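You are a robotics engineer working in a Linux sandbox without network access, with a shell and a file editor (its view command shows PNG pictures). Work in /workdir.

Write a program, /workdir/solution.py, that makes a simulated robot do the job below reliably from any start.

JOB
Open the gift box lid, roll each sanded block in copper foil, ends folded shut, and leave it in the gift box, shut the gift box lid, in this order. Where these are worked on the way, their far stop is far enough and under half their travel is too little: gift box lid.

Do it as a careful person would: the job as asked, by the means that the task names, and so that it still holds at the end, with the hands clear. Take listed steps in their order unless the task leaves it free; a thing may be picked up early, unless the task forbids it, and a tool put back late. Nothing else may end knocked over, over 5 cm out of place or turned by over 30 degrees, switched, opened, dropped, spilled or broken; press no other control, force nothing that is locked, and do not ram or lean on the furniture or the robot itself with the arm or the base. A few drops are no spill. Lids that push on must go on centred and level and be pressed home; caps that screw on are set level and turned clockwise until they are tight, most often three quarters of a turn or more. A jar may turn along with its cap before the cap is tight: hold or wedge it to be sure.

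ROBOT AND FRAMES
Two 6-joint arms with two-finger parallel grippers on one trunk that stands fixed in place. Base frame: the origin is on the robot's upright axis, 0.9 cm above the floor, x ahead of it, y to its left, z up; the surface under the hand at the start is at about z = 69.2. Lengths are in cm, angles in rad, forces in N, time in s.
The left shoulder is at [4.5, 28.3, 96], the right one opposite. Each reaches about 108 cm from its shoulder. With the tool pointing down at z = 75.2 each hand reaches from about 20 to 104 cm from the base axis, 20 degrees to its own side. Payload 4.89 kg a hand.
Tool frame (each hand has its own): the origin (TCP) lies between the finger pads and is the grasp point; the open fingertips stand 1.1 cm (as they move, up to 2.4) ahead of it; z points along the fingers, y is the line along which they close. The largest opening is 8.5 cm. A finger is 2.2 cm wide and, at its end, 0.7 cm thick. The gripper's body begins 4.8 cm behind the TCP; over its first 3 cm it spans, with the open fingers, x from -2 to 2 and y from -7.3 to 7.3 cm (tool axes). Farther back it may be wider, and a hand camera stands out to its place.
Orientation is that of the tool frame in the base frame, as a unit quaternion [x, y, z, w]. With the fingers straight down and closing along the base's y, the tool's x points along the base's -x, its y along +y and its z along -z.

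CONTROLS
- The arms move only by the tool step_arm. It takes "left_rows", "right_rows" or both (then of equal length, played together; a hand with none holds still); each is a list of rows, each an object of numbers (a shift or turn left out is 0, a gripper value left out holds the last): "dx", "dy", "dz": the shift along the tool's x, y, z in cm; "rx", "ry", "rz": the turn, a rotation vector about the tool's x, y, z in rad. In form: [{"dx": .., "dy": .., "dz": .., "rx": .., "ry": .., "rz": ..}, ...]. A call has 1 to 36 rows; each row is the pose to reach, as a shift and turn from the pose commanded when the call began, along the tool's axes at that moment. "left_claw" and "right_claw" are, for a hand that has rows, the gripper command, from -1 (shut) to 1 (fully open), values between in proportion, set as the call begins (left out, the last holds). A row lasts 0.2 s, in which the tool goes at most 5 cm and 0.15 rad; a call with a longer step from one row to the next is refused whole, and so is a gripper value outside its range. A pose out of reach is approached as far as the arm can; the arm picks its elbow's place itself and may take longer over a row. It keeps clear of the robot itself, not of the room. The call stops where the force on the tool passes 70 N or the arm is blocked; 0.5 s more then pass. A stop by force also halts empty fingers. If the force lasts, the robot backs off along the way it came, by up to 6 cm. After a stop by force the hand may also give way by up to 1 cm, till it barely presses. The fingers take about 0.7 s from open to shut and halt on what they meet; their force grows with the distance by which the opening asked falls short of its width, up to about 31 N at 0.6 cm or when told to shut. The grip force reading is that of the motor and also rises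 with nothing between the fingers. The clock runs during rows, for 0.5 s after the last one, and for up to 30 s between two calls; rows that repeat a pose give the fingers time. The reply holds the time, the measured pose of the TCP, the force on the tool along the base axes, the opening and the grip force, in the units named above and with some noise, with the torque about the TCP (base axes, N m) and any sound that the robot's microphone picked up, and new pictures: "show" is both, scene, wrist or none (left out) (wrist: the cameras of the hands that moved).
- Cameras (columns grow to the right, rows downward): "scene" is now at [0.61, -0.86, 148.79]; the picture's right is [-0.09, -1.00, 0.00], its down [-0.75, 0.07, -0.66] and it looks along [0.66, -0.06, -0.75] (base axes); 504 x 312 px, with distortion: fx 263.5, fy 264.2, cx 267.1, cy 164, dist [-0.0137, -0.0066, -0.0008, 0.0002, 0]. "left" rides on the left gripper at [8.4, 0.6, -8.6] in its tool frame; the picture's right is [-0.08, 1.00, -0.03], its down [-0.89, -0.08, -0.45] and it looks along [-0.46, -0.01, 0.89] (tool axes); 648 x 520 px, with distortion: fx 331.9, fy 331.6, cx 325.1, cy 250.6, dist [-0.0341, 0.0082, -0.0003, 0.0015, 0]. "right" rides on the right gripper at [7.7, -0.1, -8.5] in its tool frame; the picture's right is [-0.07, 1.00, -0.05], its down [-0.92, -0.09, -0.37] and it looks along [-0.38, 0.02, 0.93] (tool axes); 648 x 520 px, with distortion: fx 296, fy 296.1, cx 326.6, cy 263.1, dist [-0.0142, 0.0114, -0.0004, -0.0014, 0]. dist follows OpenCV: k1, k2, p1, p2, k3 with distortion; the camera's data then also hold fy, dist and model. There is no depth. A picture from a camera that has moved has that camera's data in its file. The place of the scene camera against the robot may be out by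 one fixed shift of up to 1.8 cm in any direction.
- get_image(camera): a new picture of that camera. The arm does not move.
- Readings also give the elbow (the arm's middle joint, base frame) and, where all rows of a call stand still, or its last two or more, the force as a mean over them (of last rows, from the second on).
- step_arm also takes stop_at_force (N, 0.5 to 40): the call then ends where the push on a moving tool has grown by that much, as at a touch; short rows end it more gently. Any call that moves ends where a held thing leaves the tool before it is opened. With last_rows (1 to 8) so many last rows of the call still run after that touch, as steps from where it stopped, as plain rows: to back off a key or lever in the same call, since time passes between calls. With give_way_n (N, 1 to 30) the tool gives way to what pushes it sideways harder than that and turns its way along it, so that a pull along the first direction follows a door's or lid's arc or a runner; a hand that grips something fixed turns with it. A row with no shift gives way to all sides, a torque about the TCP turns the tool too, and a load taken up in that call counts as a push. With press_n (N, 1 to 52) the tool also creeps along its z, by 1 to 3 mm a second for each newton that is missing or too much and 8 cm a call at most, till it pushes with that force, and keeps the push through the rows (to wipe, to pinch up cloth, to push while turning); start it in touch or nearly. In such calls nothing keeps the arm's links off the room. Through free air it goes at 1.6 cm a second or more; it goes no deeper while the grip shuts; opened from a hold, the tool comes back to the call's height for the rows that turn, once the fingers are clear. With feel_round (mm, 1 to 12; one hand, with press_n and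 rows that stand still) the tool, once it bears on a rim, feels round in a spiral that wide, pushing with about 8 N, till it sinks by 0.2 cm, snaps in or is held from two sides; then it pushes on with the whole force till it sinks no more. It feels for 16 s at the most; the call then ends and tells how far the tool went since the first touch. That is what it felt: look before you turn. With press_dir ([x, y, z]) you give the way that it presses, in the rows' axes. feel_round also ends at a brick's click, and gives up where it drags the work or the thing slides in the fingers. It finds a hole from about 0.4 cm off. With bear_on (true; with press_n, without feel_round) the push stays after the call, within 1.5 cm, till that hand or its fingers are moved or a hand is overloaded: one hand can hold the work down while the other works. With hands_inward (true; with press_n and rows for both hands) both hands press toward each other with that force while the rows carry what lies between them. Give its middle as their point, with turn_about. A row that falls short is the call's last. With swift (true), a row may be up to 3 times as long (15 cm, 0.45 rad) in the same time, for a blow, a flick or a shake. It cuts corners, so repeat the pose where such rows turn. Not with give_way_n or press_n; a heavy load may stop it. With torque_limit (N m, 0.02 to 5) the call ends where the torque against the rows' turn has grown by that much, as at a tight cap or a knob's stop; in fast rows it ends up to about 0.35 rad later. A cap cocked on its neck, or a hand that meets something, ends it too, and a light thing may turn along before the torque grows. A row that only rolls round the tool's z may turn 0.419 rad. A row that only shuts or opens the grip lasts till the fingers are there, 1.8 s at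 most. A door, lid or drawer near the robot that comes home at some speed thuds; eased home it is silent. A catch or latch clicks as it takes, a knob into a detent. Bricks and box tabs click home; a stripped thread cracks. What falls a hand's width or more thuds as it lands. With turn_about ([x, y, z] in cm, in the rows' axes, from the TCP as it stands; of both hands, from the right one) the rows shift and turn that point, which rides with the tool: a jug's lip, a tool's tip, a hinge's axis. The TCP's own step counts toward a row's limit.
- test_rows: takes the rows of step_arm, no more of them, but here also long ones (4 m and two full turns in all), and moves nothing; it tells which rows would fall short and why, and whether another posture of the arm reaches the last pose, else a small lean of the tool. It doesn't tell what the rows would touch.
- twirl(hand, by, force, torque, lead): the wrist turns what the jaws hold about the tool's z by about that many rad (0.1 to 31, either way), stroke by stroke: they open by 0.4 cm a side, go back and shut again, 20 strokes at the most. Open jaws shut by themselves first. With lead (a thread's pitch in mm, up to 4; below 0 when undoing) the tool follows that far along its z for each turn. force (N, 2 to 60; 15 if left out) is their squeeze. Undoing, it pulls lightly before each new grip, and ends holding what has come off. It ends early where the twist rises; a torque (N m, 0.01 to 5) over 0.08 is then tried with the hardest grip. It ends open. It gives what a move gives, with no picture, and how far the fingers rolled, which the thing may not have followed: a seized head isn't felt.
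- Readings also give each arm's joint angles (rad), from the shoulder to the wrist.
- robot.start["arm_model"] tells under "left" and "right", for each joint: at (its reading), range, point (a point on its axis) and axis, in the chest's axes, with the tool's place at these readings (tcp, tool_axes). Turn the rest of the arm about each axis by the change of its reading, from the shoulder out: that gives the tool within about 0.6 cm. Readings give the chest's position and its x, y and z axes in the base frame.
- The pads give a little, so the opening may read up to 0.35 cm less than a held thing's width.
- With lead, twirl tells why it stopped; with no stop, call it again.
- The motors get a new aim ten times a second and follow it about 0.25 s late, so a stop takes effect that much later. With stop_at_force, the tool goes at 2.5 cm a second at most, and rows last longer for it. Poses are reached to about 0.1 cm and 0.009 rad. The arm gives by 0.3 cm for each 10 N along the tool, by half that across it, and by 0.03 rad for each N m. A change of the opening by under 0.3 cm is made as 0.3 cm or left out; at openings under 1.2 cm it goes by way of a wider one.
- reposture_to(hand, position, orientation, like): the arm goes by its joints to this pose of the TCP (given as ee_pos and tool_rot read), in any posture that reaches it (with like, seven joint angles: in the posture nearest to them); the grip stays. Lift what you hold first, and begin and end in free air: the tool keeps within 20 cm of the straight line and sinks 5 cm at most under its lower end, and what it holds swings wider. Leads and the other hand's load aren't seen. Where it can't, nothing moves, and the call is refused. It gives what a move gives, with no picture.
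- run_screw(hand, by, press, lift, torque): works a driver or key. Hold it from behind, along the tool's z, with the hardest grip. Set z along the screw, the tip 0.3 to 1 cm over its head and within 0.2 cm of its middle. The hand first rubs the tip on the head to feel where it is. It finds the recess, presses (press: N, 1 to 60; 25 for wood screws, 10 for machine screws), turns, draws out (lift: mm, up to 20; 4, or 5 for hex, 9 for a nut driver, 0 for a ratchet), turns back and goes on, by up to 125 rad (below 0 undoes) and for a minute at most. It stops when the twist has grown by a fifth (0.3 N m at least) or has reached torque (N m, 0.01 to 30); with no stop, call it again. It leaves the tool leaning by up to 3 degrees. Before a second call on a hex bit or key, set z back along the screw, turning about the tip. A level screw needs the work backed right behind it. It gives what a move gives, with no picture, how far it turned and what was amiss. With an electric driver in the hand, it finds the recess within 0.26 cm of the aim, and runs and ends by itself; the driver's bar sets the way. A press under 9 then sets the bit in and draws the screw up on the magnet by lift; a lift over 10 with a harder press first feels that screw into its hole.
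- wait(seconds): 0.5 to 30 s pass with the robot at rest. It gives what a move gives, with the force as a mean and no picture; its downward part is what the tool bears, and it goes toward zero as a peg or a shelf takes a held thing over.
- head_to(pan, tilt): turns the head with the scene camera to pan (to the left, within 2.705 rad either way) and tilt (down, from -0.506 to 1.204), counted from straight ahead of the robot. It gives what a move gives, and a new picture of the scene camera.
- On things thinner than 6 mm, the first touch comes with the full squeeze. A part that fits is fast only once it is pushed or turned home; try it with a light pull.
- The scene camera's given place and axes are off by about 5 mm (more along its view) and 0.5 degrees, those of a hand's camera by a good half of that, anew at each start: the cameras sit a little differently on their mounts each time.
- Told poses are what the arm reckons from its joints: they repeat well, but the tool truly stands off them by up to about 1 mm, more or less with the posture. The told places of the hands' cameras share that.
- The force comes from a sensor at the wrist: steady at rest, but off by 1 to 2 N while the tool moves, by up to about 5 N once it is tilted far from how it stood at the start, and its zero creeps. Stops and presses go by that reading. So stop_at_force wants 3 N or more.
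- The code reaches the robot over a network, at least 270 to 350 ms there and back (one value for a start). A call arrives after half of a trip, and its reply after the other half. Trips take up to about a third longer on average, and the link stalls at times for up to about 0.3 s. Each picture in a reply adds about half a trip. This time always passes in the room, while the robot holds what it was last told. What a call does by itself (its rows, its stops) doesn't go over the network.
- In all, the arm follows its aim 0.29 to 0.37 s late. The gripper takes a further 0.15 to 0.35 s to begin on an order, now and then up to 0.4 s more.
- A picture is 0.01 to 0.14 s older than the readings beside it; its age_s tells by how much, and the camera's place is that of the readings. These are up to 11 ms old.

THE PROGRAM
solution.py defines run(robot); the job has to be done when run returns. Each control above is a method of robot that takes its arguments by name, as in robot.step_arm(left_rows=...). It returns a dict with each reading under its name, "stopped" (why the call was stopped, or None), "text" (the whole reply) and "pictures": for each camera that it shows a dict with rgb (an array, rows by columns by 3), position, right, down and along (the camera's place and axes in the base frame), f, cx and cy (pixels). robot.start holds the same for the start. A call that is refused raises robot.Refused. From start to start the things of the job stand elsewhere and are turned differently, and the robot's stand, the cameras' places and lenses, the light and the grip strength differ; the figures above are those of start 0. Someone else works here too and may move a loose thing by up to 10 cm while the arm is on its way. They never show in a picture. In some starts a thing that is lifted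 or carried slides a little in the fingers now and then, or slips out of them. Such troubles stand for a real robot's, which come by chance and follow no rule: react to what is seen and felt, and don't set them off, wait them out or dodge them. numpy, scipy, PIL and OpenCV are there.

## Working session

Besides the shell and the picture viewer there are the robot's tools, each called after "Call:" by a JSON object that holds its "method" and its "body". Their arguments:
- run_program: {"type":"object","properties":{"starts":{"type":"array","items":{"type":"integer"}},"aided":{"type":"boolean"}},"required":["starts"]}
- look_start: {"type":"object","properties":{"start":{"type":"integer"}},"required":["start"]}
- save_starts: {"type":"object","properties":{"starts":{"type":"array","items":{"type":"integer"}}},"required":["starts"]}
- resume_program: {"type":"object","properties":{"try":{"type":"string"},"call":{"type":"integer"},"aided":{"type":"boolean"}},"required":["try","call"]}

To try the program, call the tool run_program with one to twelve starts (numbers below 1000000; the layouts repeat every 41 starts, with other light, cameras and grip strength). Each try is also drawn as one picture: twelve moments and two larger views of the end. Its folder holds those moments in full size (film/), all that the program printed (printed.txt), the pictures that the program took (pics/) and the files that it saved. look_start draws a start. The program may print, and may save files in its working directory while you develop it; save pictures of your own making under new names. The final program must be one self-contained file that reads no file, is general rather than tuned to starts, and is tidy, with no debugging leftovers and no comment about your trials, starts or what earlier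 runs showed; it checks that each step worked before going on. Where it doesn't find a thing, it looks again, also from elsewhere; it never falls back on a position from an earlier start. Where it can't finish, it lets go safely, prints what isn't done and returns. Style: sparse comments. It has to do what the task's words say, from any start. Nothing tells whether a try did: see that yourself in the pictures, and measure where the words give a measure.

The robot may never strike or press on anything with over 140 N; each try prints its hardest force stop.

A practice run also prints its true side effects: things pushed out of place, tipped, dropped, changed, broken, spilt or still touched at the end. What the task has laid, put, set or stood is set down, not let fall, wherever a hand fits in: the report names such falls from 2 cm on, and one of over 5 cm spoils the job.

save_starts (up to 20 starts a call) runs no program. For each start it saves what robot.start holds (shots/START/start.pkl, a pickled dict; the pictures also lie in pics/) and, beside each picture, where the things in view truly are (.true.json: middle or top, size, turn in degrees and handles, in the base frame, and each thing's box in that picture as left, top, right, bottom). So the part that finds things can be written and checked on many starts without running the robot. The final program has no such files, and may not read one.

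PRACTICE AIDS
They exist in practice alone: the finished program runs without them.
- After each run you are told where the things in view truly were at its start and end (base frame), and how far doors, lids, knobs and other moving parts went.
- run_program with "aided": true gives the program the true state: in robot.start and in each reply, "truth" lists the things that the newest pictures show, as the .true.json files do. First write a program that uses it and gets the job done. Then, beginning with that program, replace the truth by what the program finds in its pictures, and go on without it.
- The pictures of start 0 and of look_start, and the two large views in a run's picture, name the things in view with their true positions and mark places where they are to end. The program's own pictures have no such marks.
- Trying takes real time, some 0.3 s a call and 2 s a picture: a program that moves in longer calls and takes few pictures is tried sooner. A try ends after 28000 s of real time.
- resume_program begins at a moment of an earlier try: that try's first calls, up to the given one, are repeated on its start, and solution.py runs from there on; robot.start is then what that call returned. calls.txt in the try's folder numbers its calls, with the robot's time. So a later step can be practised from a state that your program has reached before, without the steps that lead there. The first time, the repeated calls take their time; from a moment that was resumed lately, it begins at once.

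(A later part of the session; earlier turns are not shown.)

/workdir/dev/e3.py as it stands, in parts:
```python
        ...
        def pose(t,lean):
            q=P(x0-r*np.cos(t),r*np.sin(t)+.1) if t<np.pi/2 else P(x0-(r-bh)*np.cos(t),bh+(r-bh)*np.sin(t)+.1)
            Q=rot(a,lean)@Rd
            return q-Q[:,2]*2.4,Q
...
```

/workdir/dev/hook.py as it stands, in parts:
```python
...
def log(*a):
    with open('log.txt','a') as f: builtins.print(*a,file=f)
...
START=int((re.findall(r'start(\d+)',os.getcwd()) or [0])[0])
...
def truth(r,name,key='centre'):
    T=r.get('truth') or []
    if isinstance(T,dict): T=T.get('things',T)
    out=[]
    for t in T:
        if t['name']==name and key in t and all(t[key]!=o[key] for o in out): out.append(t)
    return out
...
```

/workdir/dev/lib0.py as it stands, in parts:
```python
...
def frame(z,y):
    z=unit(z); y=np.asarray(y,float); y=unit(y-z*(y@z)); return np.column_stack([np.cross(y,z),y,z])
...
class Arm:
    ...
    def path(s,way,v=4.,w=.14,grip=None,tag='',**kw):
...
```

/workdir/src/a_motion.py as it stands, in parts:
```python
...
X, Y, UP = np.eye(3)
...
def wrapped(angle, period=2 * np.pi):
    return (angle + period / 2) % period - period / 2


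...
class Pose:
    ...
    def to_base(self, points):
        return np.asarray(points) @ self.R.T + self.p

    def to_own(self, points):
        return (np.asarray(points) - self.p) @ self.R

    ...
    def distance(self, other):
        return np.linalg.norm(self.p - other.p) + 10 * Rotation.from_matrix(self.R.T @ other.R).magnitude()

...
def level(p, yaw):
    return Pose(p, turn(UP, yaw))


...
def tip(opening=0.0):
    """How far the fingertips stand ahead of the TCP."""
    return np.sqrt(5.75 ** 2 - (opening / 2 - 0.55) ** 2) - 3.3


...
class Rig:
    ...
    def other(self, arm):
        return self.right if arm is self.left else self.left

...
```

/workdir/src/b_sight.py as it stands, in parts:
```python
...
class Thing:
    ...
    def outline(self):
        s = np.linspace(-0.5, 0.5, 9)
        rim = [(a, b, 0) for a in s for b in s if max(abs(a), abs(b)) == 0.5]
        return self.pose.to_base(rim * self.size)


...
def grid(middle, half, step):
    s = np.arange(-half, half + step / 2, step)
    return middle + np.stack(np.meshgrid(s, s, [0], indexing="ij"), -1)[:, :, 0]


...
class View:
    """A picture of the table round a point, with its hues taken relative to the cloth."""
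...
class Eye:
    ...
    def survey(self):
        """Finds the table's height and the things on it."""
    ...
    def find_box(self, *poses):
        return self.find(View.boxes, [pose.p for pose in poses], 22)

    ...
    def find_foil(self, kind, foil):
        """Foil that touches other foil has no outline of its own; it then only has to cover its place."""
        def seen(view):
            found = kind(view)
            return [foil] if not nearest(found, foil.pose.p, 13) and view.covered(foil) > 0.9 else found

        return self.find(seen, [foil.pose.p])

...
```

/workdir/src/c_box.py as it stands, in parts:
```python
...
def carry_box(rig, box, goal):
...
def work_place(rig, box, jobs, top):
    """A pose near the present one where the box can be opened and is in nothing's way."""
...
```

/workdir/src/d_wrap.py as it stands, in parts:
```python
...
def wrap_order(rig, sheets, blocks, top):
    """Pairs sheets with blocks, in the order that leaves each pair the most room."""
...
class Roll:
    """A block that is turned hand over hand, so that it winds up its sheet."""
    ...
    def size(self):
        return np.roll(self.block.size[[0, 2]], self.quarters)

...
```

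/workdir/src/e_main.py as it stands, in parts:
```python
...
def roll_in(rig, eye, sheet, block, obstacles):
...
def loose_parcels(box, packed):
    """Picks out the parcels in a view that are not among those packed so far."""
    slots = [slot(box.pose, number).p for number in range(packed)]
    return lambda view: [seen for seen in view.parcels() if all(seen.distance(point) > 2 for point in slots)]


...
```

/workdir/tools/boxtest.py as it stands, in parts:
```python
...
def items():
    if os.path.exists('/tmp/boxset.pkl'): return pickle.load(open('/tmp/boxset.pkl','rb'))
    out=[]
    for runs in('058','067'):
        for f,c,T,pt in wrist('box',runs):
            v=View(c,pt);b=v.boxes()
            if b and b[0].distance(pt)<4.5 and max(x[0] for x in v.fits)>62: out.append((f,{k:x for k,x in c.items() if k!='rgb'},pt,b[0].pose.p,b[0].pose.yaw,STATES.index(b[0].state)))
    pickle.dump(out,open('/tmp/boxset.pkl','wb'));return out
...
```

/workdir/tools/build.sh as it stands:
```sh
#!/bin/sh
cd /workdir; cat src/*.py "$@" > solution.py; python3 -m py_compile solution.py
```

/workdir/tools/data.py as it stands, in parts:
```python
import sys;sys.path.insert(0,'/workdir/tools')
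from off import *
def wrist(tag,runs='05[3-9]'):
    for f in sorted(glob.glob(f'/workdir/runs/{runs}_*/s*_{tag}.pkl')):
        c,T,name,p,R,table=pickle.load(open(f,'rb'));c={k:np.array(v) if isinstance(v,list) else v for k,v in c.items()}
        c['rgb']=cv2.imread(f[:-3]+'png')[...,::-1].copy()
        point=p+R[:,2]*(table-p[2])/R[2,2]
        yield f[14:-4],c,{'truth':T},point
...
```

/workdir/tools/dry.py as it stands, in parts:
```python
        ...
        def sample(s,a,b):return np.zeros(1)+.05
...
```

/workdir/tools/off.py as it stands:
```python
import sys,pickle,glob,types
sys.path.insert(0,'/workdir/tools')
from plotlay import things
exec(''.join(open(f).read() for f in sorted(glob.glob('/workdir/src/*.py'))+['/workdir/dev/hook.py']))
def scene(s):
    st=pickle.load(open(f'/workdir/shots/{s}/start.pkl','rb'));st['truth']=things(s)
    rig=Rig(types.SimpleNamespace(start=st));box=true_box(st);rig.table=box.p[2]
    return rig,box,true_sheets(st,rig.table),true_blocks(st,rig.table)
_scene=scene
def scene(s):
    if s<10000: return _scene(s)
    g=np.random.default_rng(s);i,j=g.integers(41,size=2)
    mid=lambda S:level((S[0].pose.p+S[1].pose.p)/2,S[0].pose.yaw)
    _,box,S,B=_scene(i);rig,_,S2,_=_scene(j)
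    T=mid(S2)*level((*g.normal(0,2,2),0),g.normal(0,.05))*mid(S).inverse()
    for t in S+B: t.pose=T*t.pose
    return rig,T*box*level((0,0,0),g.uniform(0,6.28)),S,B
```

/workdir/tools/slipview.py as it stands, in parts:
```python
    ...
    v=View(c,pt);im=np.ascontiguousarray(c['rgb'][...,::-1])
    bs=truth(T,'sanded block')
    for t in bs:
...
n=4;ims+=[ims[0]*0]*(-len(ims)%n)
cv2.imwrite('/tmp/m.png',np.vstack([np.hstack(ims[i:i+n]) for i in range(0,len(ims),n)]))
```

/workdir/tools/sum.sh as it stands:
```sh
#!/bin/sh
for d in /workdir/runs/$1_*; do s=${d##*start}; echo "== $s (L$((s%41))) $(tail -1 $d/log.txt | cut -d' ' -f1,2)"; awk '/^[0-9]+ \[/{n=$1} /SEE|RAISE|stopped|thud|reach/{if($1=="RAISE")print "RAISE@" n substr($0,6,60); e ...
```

```bash
cd /workdir; tools/sum.sh 082 | sed 's/.*DROP/DROP/' | cut -c1-420; tail -22 runs/082_start65/log.txt | cut -c1-200; python3 - <<'E'
import sys;sys.path.insert(0,'/workdir/tools')
from data import *
rows={}
for f,c,T,pt in wrist('tube','082'):
    v=View(c,pt);G=grid(pt+UP*2,12,.125)[40:153][::-1,::-1]
    im=np.dstack([v.sample(c['rgb'][...,k],G) for k in(2,1,0)]);im=np.ascontiguousarray((255*(im/np.percentile(im,97)).clip(0,1)**.7).astype(np.uint8))
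    for t in truth(T,'sanded block'):
        b=level(t['centre'],np.radians(t['yaw']));s=np.array(t['size'])/2
        w=s[2] if 45<t['tilt']<135 else s[1]
        P=b.to_base([(x*s[0],y*w,0) for x,y in((1,1),(1,-1),(-1,-1),(-1,1))]);P=(G[0,0]-P)[:,[1,0]]/.125
        cv2.polylines(im,[np.int32(P)],True,(0,255,0))
    cv2.putText(im,f[9:].split('_')[0],(2,10),0,.35,(255,0,0));rows.setdefault(f.split('/')[0],[]).append((f,im))
for r in rows:
    for g in glob.glob(f'/workdir/runs/{r}/s*_ho.png'):
        im=cv2.imread(g)[20:360,40:620];im=(255*(im/np.percentile(im,97)).clip(0,1)**.6).astype(np.uint8);rows[r].append((g[14:],cv2.resize(im,(193,113),interpolation=cv2.INTER_AREA)))
R=[[i for _,i in sorted(r,key=lambda a:a[0])][:7] for _,r in sorted(rows.items())];n=max(map(len,R))
cv2.imwrite('/tmp/m.png',np.vstack([np.hstack(r+[r[0]*0]*(n-len(r))) for r in R]))
E
```

```text
== 12 (L12) SEE tube23r
DROP (7, 0) False;RAISE@70 the block has slipped out;tube18r off1.7 [9.9 21.6] ERR[-2.7 0.4 -0.5];tube19r off2.0 [10.9 20.7] ERR[0.2 -22.9 0.8];take [1.5 -0.1] 0.23 q 1.3 1 w 1.85;tube23r [7.3 16.8] ERR[0.3 -0.1 1.9];
== 2 (L2) SEE tube21l
DROP (7, 0) False;RAISE@65 the block has slipped out;tube18l off1.6 [8. 20.3] ERR[1.7 0.2 0.6];tube19l off0.6 [8.9 20.] ERR[1.7 -0.1 -0.7];take [2.3 0.1] -0.49 q 2.3 3 w 1.88;tube21l off1.3 [5.1 18.7] ERR[0.9 -0.7 0.4];
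== 24 (L24) SEE tube26l
DROP (4, 0) False;RAISE@74 the block has slipped out;tube20l off1.7 [13.1 20.] ERR[12.9 24.5 4.2];tube21l [13.1 19.8] ERR[12.9 24.5 4.1];take [-0.6 -0.4] 0.41 q -0.1 0 w 2.52;tube26l off2.1 [5. 21.5] ERR[-0.4 -0.9 1.1];
== 33 (L33) SEE tube21l
DROP (8, 0.5) False;RAISE@71 the block has slipped out;tube18l off0.8 [7.8 21.1] ERR[1.2 0.6 0.8];tube19l off1.3 [9.9 20.2] ERR[0.6 -0. -0.1];take [1. 1.4] -0.26 q 2.2 3 w 1.92;tube21l off1.3 [7.5 18.] ERR[1.2 0.2 1.7];
== 36 (L36) SEE tube23r
DROP (7, 0) False;RAISE@70 the block has slipped out;tube18r off2.6 [9.7 21.] ERR[-3.6 0.4 0.2];tube19r [9.6 21.] ERR[-3.4 0.5 0.1];take [2.3 0.2] 0.5 q 1.5 1 w 1.8;tube23r [4.7 18.4] ERR[-0.3 0.6 -0.2];
== 43 (L2) SEE tube20r
DROP (7, 0) False;RAISE@63 the block has slipped out;tube17r off1.1 [8.1 20.6] ERR[2.2 0.3 0.6];tube18r [8.2 20.7] ERR[2.1 0.4 0.6];take [1.7 0.2] -0.45 q 2.2 3 w 2.01;tube20r off1.3 [4.7 18.5] ERR[0.7 -0.6 -0.2];
== 50 (L9) SEE tube23r
DROP (7, 0) False;RAISE@71 the block has slipped out;tube18l off1.5 [9.3 21.6] ERR[-2.2 0.7 -0.9];tube19l off2.0 [10.7 20.4] ERR[0.1 -22.9 1.8];take [1.7 -0.3] 0.3 q 1.6 1 w 1.96;tube23r [5.4 19.4] ERR[-0.4 1.2 1.4];
== 53 (L12) SEE tube23r
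DROP (7, 0) False;RAISE@70 the block has slipped out;tube18r off1.8 [10. 21.1] ERR[-2.9 0.8 -0.1];tube19r [9.9 21.] ERR[-2.7 0.7 -0.2];take [1.7 -0.4] 0.37 q 1.2 1 w 1.84;tube23r [3.8 17.7] ERR[-0.2 0.7 0.2];
== 65 (L24) 
DROP (4, 0) False;RAISE@76 the block has slipped out;RAISE@89 a thing is not found any more;RAISE@89 CRASH Traceback (most recent call last):;
== 74 (L33) SEE tube23l
DROP (8, 0.5) False;RAISE@71 the block has slipped out;tube18l off0.9 [8.4 20.8] ERR[2.2 0.7 1.9];tube19l off1.4 [9.4 20.5] ERR[1. -0.1 0.1];87 [241] clasp stopped in row 1 (right hand): the held thing left the tool; the commanded pose is now the meas;take [1.5 0.5] -0.13 q 2.0 1 w 1.96;tube23l off1.9 [5.3 15.] ERR[1.2 1.5 2.6];
== 77 (L36) SEE tube23r
DROP (7, 0) False;RAISE@70 the block has slipped out;tube18r off2.0 [8.9 21.5] ERR[-2.3 1. -0.5];tube19r [9. 21.5] ERR[-2.1 1.1 -0.4];take [2.4 -0.4] 0.41 q 1.8 1 w 1.8;tube23r off1.1 [5.7 19.1] ERR[-1. 0.6 0.5];
== 9 (L9) SEE tube23r
DROP (7, 0) False;RAISE@71 the block has slipped out;tube18l off1.3 [9.8 21.2] ERR[-1.9 0.4 -0.7];tube19l [9.8 21.2] ERR[-1.8 0.4 -0.8];take [1.1 0.] 0.23 q 1.4 1 w 2.05;105 [292] turn_to stopped in row 6 (right hand): the held thing left the tool; the commanded pose is now the m;tube23r off0.9 [6.6 16.4] ERR[-0.6 0.2 1.1];
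83 [214] look L5 p[48.05 25.88 86.4 ] f[1 -0 0] w2.69 g0 R5 p[48.57 1.96 91.4 ] f[0 0 -0] w8.51 g0
84 [0] picture
85 [217] look R8 p[48.6 -16.04 91.39] f[0 1 -0] w8.51 g0
86 [0] picture
87 [222] overview L12 p[42.04 37.92 99.48] f[0 0 -1] w2.69 g0 R12 p[41.96 -37.99 99.32] f[1 1 -1] w8.51 g0
88 [223] overview
89 [0] picture
RAISE a thing is not found any more
RAISE CRASH Traceback (most recent call last):
  File "solution.py", line 1484, in run
    try: _run(Spy(robot))
         ~~~~^^^^^^^^^^^^
  File "solution.py", line 1553, in _run
    parcel=roll_in(rig,eye,sheet,block,np.vstack([t.outline() for t in(box,*jobs[1][:2])]))
  File "solution.py", line 1331, in roll_in
    seen = eye.find(View.rolls, [roll.frame.to_base(X * 3)])
  File "solution.py", line 1500, in find
    t=_find(s,kind,places,distance);r=s.r;tb=s.rig.table;x=''
  File "solution.py", line 640, in find
    raise Trouble("a thing is not found any more")
<run_path>.Trouble: a thing is not found any more
```

View /tmp/m.png

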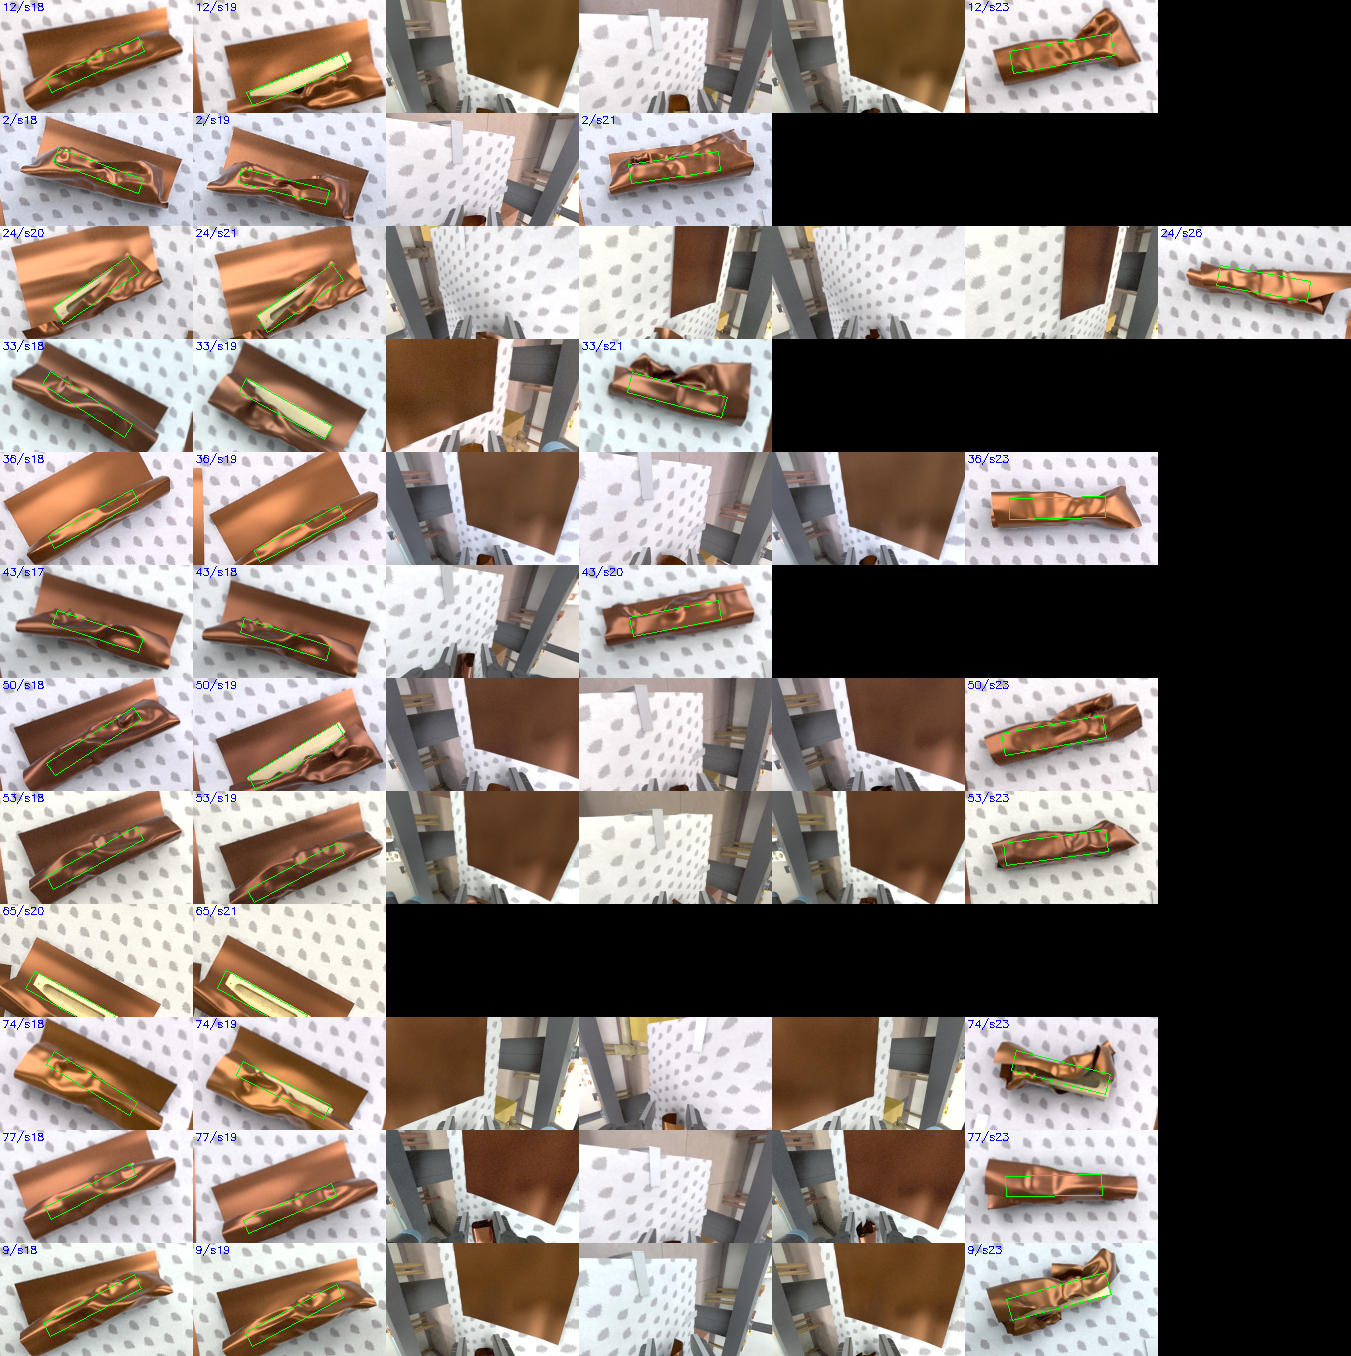

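```bash
cd /workdir; grep -n -B22 -A6 -m1 'RAISE the block' runs/067_start2064/log.txt | cut -c1-190; echo; grep -l 'RAISE the block is not in the hand' runs/06[2-9]*/log.txt runs/07*/log.txt
```

```text
216-189 [510] take L9 p[49.47 -14.17 75.88] f[0 -0 0] w8.06 g0 R9 p[48.03 -38.25 83.24] f[-0 -0 -0] w6.84 g0
217-190 [512] take L2 p[49.49 -14.18 72.95] f[-0 -1 1] w8.06 g0
218-191 [514] clasp L1 p[49.51 -14.17 72.93] f[0 -1 -0] w2.38 g0
219-192 [515] clasp L1 p[49.51 -14.17 72.93] f[0 -1 0] w2.09 g0
220-193 [517] clasp L1 p[49.51 -14.17 72.93] f[-0 -0 -0] w1.87 g7
221-194 [520] hand_over L16 p[51.57 -14.59 74.5 ] f[-0 -1 0] w1.87 g7 R16 p[43.24 -30.78 78.58] f[-1 -2 -0] w5.65 g0 right hand out of reach, approached as far as the arm can: row 8 (row 8: 
222-RAISE a pose is out of reach
223-195 [523] withdraw L5 p[51.58 -14.6 72.96] f[0 -2 2] w1.87 g6 touch5
224-196 [526] withdraw L10 p[53.71 -14.92 86.23] f[-1 -1 -0] w3.1 g0
225-197 [528] withdraw R9 p[42.7 -30.64 79.13] f[-1 -1 -0] w6.84 g0 right hand out of reach, approached as far as the arm can: row 4 (row 4: the arm would meet the robot's body; short by 0.8
226-RAISE a pose is out of reach
227-198 [532] take L13 p[49.39 -14.23 75.9 ] f[0 -1 0] w8.06 g0 R13 p[48 -38.22 83.26] f[-1 0 0] w6.84 g0
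228-199 [533] take L3 p[49.46 -14.18 72.9 ] f[-0 -1 -0] w8.06 g0
229-200 [535] clasp L1 p[49.47 -14.17 72.89] f[0 -1 -0] w2.38 g0
230-201 [537] clasp L1 p[49.47 -14.17 72.89] f[-0 -1 -0] w1.94 g2
231-202 [538] clasp L1 p[49.47 -14.17 72.9 ] f[-0 -1 -0] w1.94 g8
232-203 [541] hand_over L16 p[51.56 -14.51 74.48] f[-0 -1 0] w1.87 g6 R16 p[43.28 -30.68 78.57] f[-1 -1 -1] w5.65 g0 right hand out of reach, approached as far as the arm can: row 8 (row 8: 
233-RAISE a pose is out of reach
234-204 [543] withdraw L5 p[51.61 -14.53 72.97] f[0 -2 2] w1.87 g6 touch5
235-205 [546] withdraw L10 p[53.64 -14.96 86.22] f[0 -1 0] w3.1 g0
236-206 [549] withdraw R9 p[42.72 -30.61 79.13] f[-0 -2 -0] w6.84 g0 right hand out of reach, approached as far as the arm can: row 4 (row 4: the arm would meet the robot's body; short by 0.
237-RAISE a pose is out of reach
238:RAISE the block cannot be rolled
239-207 [551] withdraw L6 p[54.59 -15.02 87.23] f[-0 -1 1] w4.28 g0 left hand out of reach, approached as far as the arm can: row 5 (row 5: joint 3 at its end (1 is at the shoulder); short b
240-RAISE a pose is out of reach
241-208 [553] withdraw R9 p[42.76 -30.61 79.11] f[0 -1 -0] w8.03 g0 right hand out of reach, approached as far as the arm can: row 4 (row 4: the arm would meet the robot's body; short by 1.5
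242-RAISE a pose is out of reach

runs/067_start2060/log.txt
```

```bash
cd /workdir && grep -n -B14 -A24 -m1 'RAISE the block' runs/067_start2060/log.txt | cut -c1-170; echo; grep -H 'left the tool' runs/05[4-9]*/log.txt runs/06*/log.txt runs/07*/log.txt | grep -E 'set_down|pick_up|hand_over|clasp|smooth|turn_to|take' | cut -c6-200 | head -40
```

```text
211-184 [493] take L14 p[49.28 17.58 75.45] f[-0 -0 0] w7.99 g0
212-185 [495] take L3 p[49.17 17.58 72.32] f[0 1 1] w7.99 g0
213-186 [497] clasp L1 p[49.18 17.59 72.35] f[-1 0 0] w2.86 g12
214-187 [501] smooth_flap L18 p[51.48 18.2 74.28] f[0 -1 -0] w2.86 g12 R18 p[49.42 15.62 77.95] f[1 -1 0] w8.53 g0
215-188 [504] smooth_flap R9 p[52.29 16.38 74.9 ] f[-0 -1 0] w8.53 g0
216-189 [507] smooth_flap R10 p[46.89 14.88 80.89] f[0 -0 -1] w8.53 g0
217-190 [512] hand_over L20 p[51.49 18.19 74.29] f[-0 -0 -0] w2.86 g12 R20 p[50.82 12.66 73.98] f[-0 -0 -0] w4.83 g0
218-191 [515] clasp R1 p[50.81 12.65 74.09] f[-1 -1 0] w1.84 g16
219-192 [518] hand_over L10 p[51.93 30.75 77.87] f[1 -1 -1] w4.05 g0
220-193 [524] hand_over L24 p[49.21 17.64 74.27] f[-1 2 1] w5.71 g0 R24 p[52.56 13.14 74.09] f[0 -0 0] w1.73 g17
221-194 [526] clasp L1 p[49.1 17.62 74.18] f[-7 1 1] w2.69 g16
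222-195 [529] hand_over R10 p[52.82 13.14 74.34] f[1 0 0] w3.13 g0 stopped in row 4 (left hand): the held thing left the tool; the commanded pose is now the measured one
223-196 [530] hand_over R1 p[52.56 13.11 74.09] f[0 0 0] w3.13 g0
224-197 [533] hand_over R10 p[59.01 2.32 77.55] f[0 0 0] w3.13 g0
225:RAISE the block is not in the hand
226-198 [537] withdraw L11 p[47.15 17.07 89.82] f[-2 2 -0] w3.6 g0
227-199 [540] withdraw R10 p[61.03 2.92 89.81] f[-0 -0 0] w4.32 g0
228-200 [545] take L17 p[47.99 36.51 82.85] f[-0 0 -0] w3.6 g0 R17 p[50.51 12.59 75.51] f[0 -0 1] w7.99 g0
229-201 [546] take R3 p[50.49 12.63 72.38] f[0 -0 -0] w7.99 g0
230-202 [552] clasp R1 p[50.5 12.63 72.4 ] f[-0 0 0] w2.41 g0
231-203 [558] clasp R1 p[50.5 12.63 72.4 ] f[-0 0 0] w2.01 g0
232-204 [560] clasp R1 p[50.5 12.63 72.4 ] f[0 -0 0] w1.84 g3
233-205 [561] clasp R1 p[50.5 12.63 72.41] f[0 0 0] w1.8 g15
234-206 [565] hand_over L16 p[49.19 17.62 74.35] f[-2 2 1] w5.81 g0 R16 p[52.58 13.14 74.03] f[0 -1 -0] w1.77 g14
235-207 [568] clasp L1 p[49.17 17.6 74.31] f[-1 1 1] w2.92 g23
236-208 [571] hand_over R10 p[58.96 2.33 77.48] f[-0 -0 -0] w3.09 g0
237-209 [577] hand_over L24 p[51.6 18.21 73.43] f[1 0 -1] w2.92 g24 R24 p[50.76 12.71 73.26] f[-1 -0 3] w4.9 g0
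238-210 [579] clasp R1 p[50.74 12.7 73.11] f[-0 -0 0] w1.84 g17
239-211 [583] hand_over L10 p[51.94 30.79 76.94] f[-0 -0 -0] w4.05 g0
240-212 [588] hand_over L21 p[49.15 17.62 73.51] f[-3 2 3] w5.71 g0 R21 p[52.52 13.1 73.03] f[-0 -0 0] w1.8 g16
241-213 [590] clasp L1 p[49.18 17.63 73.44] f[-1 3 2] w2.92 g23
242-214 [594] hand_over R10 p[59.1 2.4 76.59] f[0 -0 -0] w3.13 g0
243-215 [596] turn_to L7 p[49.24 17.63 72.61] f[0 0 0] w2.92 g24
244-216 [598] wind L6 p[49.22 17.63 81.63] f[-1 1 -0] w4.25 g0
245-217 [603] look L18 p[49.86 15.13 87.73] f[-1 0 1] w8.53 g0 R18 p[58.99 -21.98 86.84] f[0 -0 -0] w3.13 g0
246-218 [0] picture
247-SEE tube32l  [ 4.6 19. ] 
248-219 [608] shut_end L15 p[49.96 33.59 82.81] f[-1 -0 0] w8.53 g0 R15 p[51.37 9.64 76.79] f[-1 -1 1] w5.61 g0
249-220 [611] shut_end R11 p[50.62 12.39 72.61] f[-1 -2 0] w5.61 g0

058_start1036/log.txt:99 [274] hand_over L1 p[53.68 -1.19 74.25] f[-1 0 1] w1.84 stopped in row 1 (left hand): the held thing left the tool; the commanded pose is now the measured one
058_start1063/log.txt:108 [293] hand_over R1 p[61.81 3.84 73.95] f[-3 1 -1] w2.05 stopped in row 1 (right hand): the held thing left the tool; the commanded pose is now the measured one
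058_start16/log.txt:199 [507] smooth_flap L22 p[50.44 17.11 74.3 ] f[-8 0 -2] w2.49 R22 p[58.21 -18.65 86.2 ] f[1 0 1] w8.51 stopped in row 3 (left hand): the held thing left the tool; the comman
058_start16/log.txt:202 [515] smooth_flap R15 p[51.88 15.58 76.23] f[-1 0 4] w8.61 stopped in row 6 (left hand): the held thing left the tool; the commanded pose is now the measured one
066_start14/log.txt:54 [129] smooth_flap R15 p[57.81 5.52 75.45] f[1 -3 -1] w8.51 g0 stopped in row 6 (left hand): the held thing left the tool; the commanded pose is now the measured one
067_start2060/log.txt:195 [529] hand_over R10 p[52.82 13.14 74.34] f[1 0 0] w3.13 g0 stopped in row 4 (left hand): the held thing left the tool; the commanded pose is now the measured one
```

```bash
cd /workdir && cat > dev/t_depth.py <<'E'
# logs how the block sits in the carrier's fingers after each call of the roll
_st2=Rig.step;NC=[0]
def step(s,parts,grips,options):
    r=_st2(s,parts,grips,options)
    c=s.carrier
    if c:
        NC[0]+=1
        for cam in(c.name,s.other(c).name):
            B=[t for t in truth(s.robot.get_image(camera=cam),'sanded block') if np.linalg.norm(t['centre']-c.pose.p)<7]
            if B: break
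        for t in B[:1]:
            o=c.pose.to_own(t['centre']);a=np.degrees(np.arctan2(-c.pose.R[:,2]@ROLL[0].frame.R[:,0],-c.pose.R[2,2]))+90*ROLL[0].quarters+90*(c is not ROLL[0].holder)
            log(f"SEE {NC[0]-1}: d{tip(c.opening)-o[2]:.2f} y{o[1]:.1f} t{t['tilt']-abs(wrapped(a,360)):.0f} a{np.degrees(wrapped(np.radians(t['yaw']-90)-ROLL[0].frame.yaw,np.pi)):.0f} w{c.opening} g{c.squeeze:.0f}",t['size'] if NC[0]==1 else '')
    return r
Rig.step=step;ROLL=[]
_ri=Roll.__init__
def _r(s,*a): _ri(s,*a);ROLL[:]=[s]
Roll.__init__=_r
def _run(robot):
    rig=Rig(robot);eye=Eye(rig)
    sheets,blocks,box=eye.survey();jobs=wrap_order(rig,sheets,blocks,eye.top)
    place=work_place(rig,box.pose,jobs,eye.top)
    if box.distance(place.p)>1 or abs(wrapped(place.yaw-box.pose.yaw,np.pi))>.3:
        carry_box(rig,box.pose,level(place.p,box.pose.yaw+wrapped(place.yaw-box.pose.yaw,np.pi)));box=eye.find_box(place)
    sheet,block,_=jobs[0]
    parcel=roll_in(rig,eye,sheet,block,np.vstack([t.outline() for t in(box,*jobs[1][:2])]))
    eye.find_foil(loose_parcels(box,0),parcel)
E
cat > dev/t_depth2.py <<'E'
if 40<START<100:
    _rg=roll_grip
    def roll_grip(arm,centre,angle,size,back=0.0,out=0.0): return _rg(arm,centre,angle,size,back-.35*(size[1]>size[0]),out)
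E
tools/build.sh dev/hook.py dev/spy.py dev/t_depth.py dev/t_depth2.py
```

```text
(no output)
```

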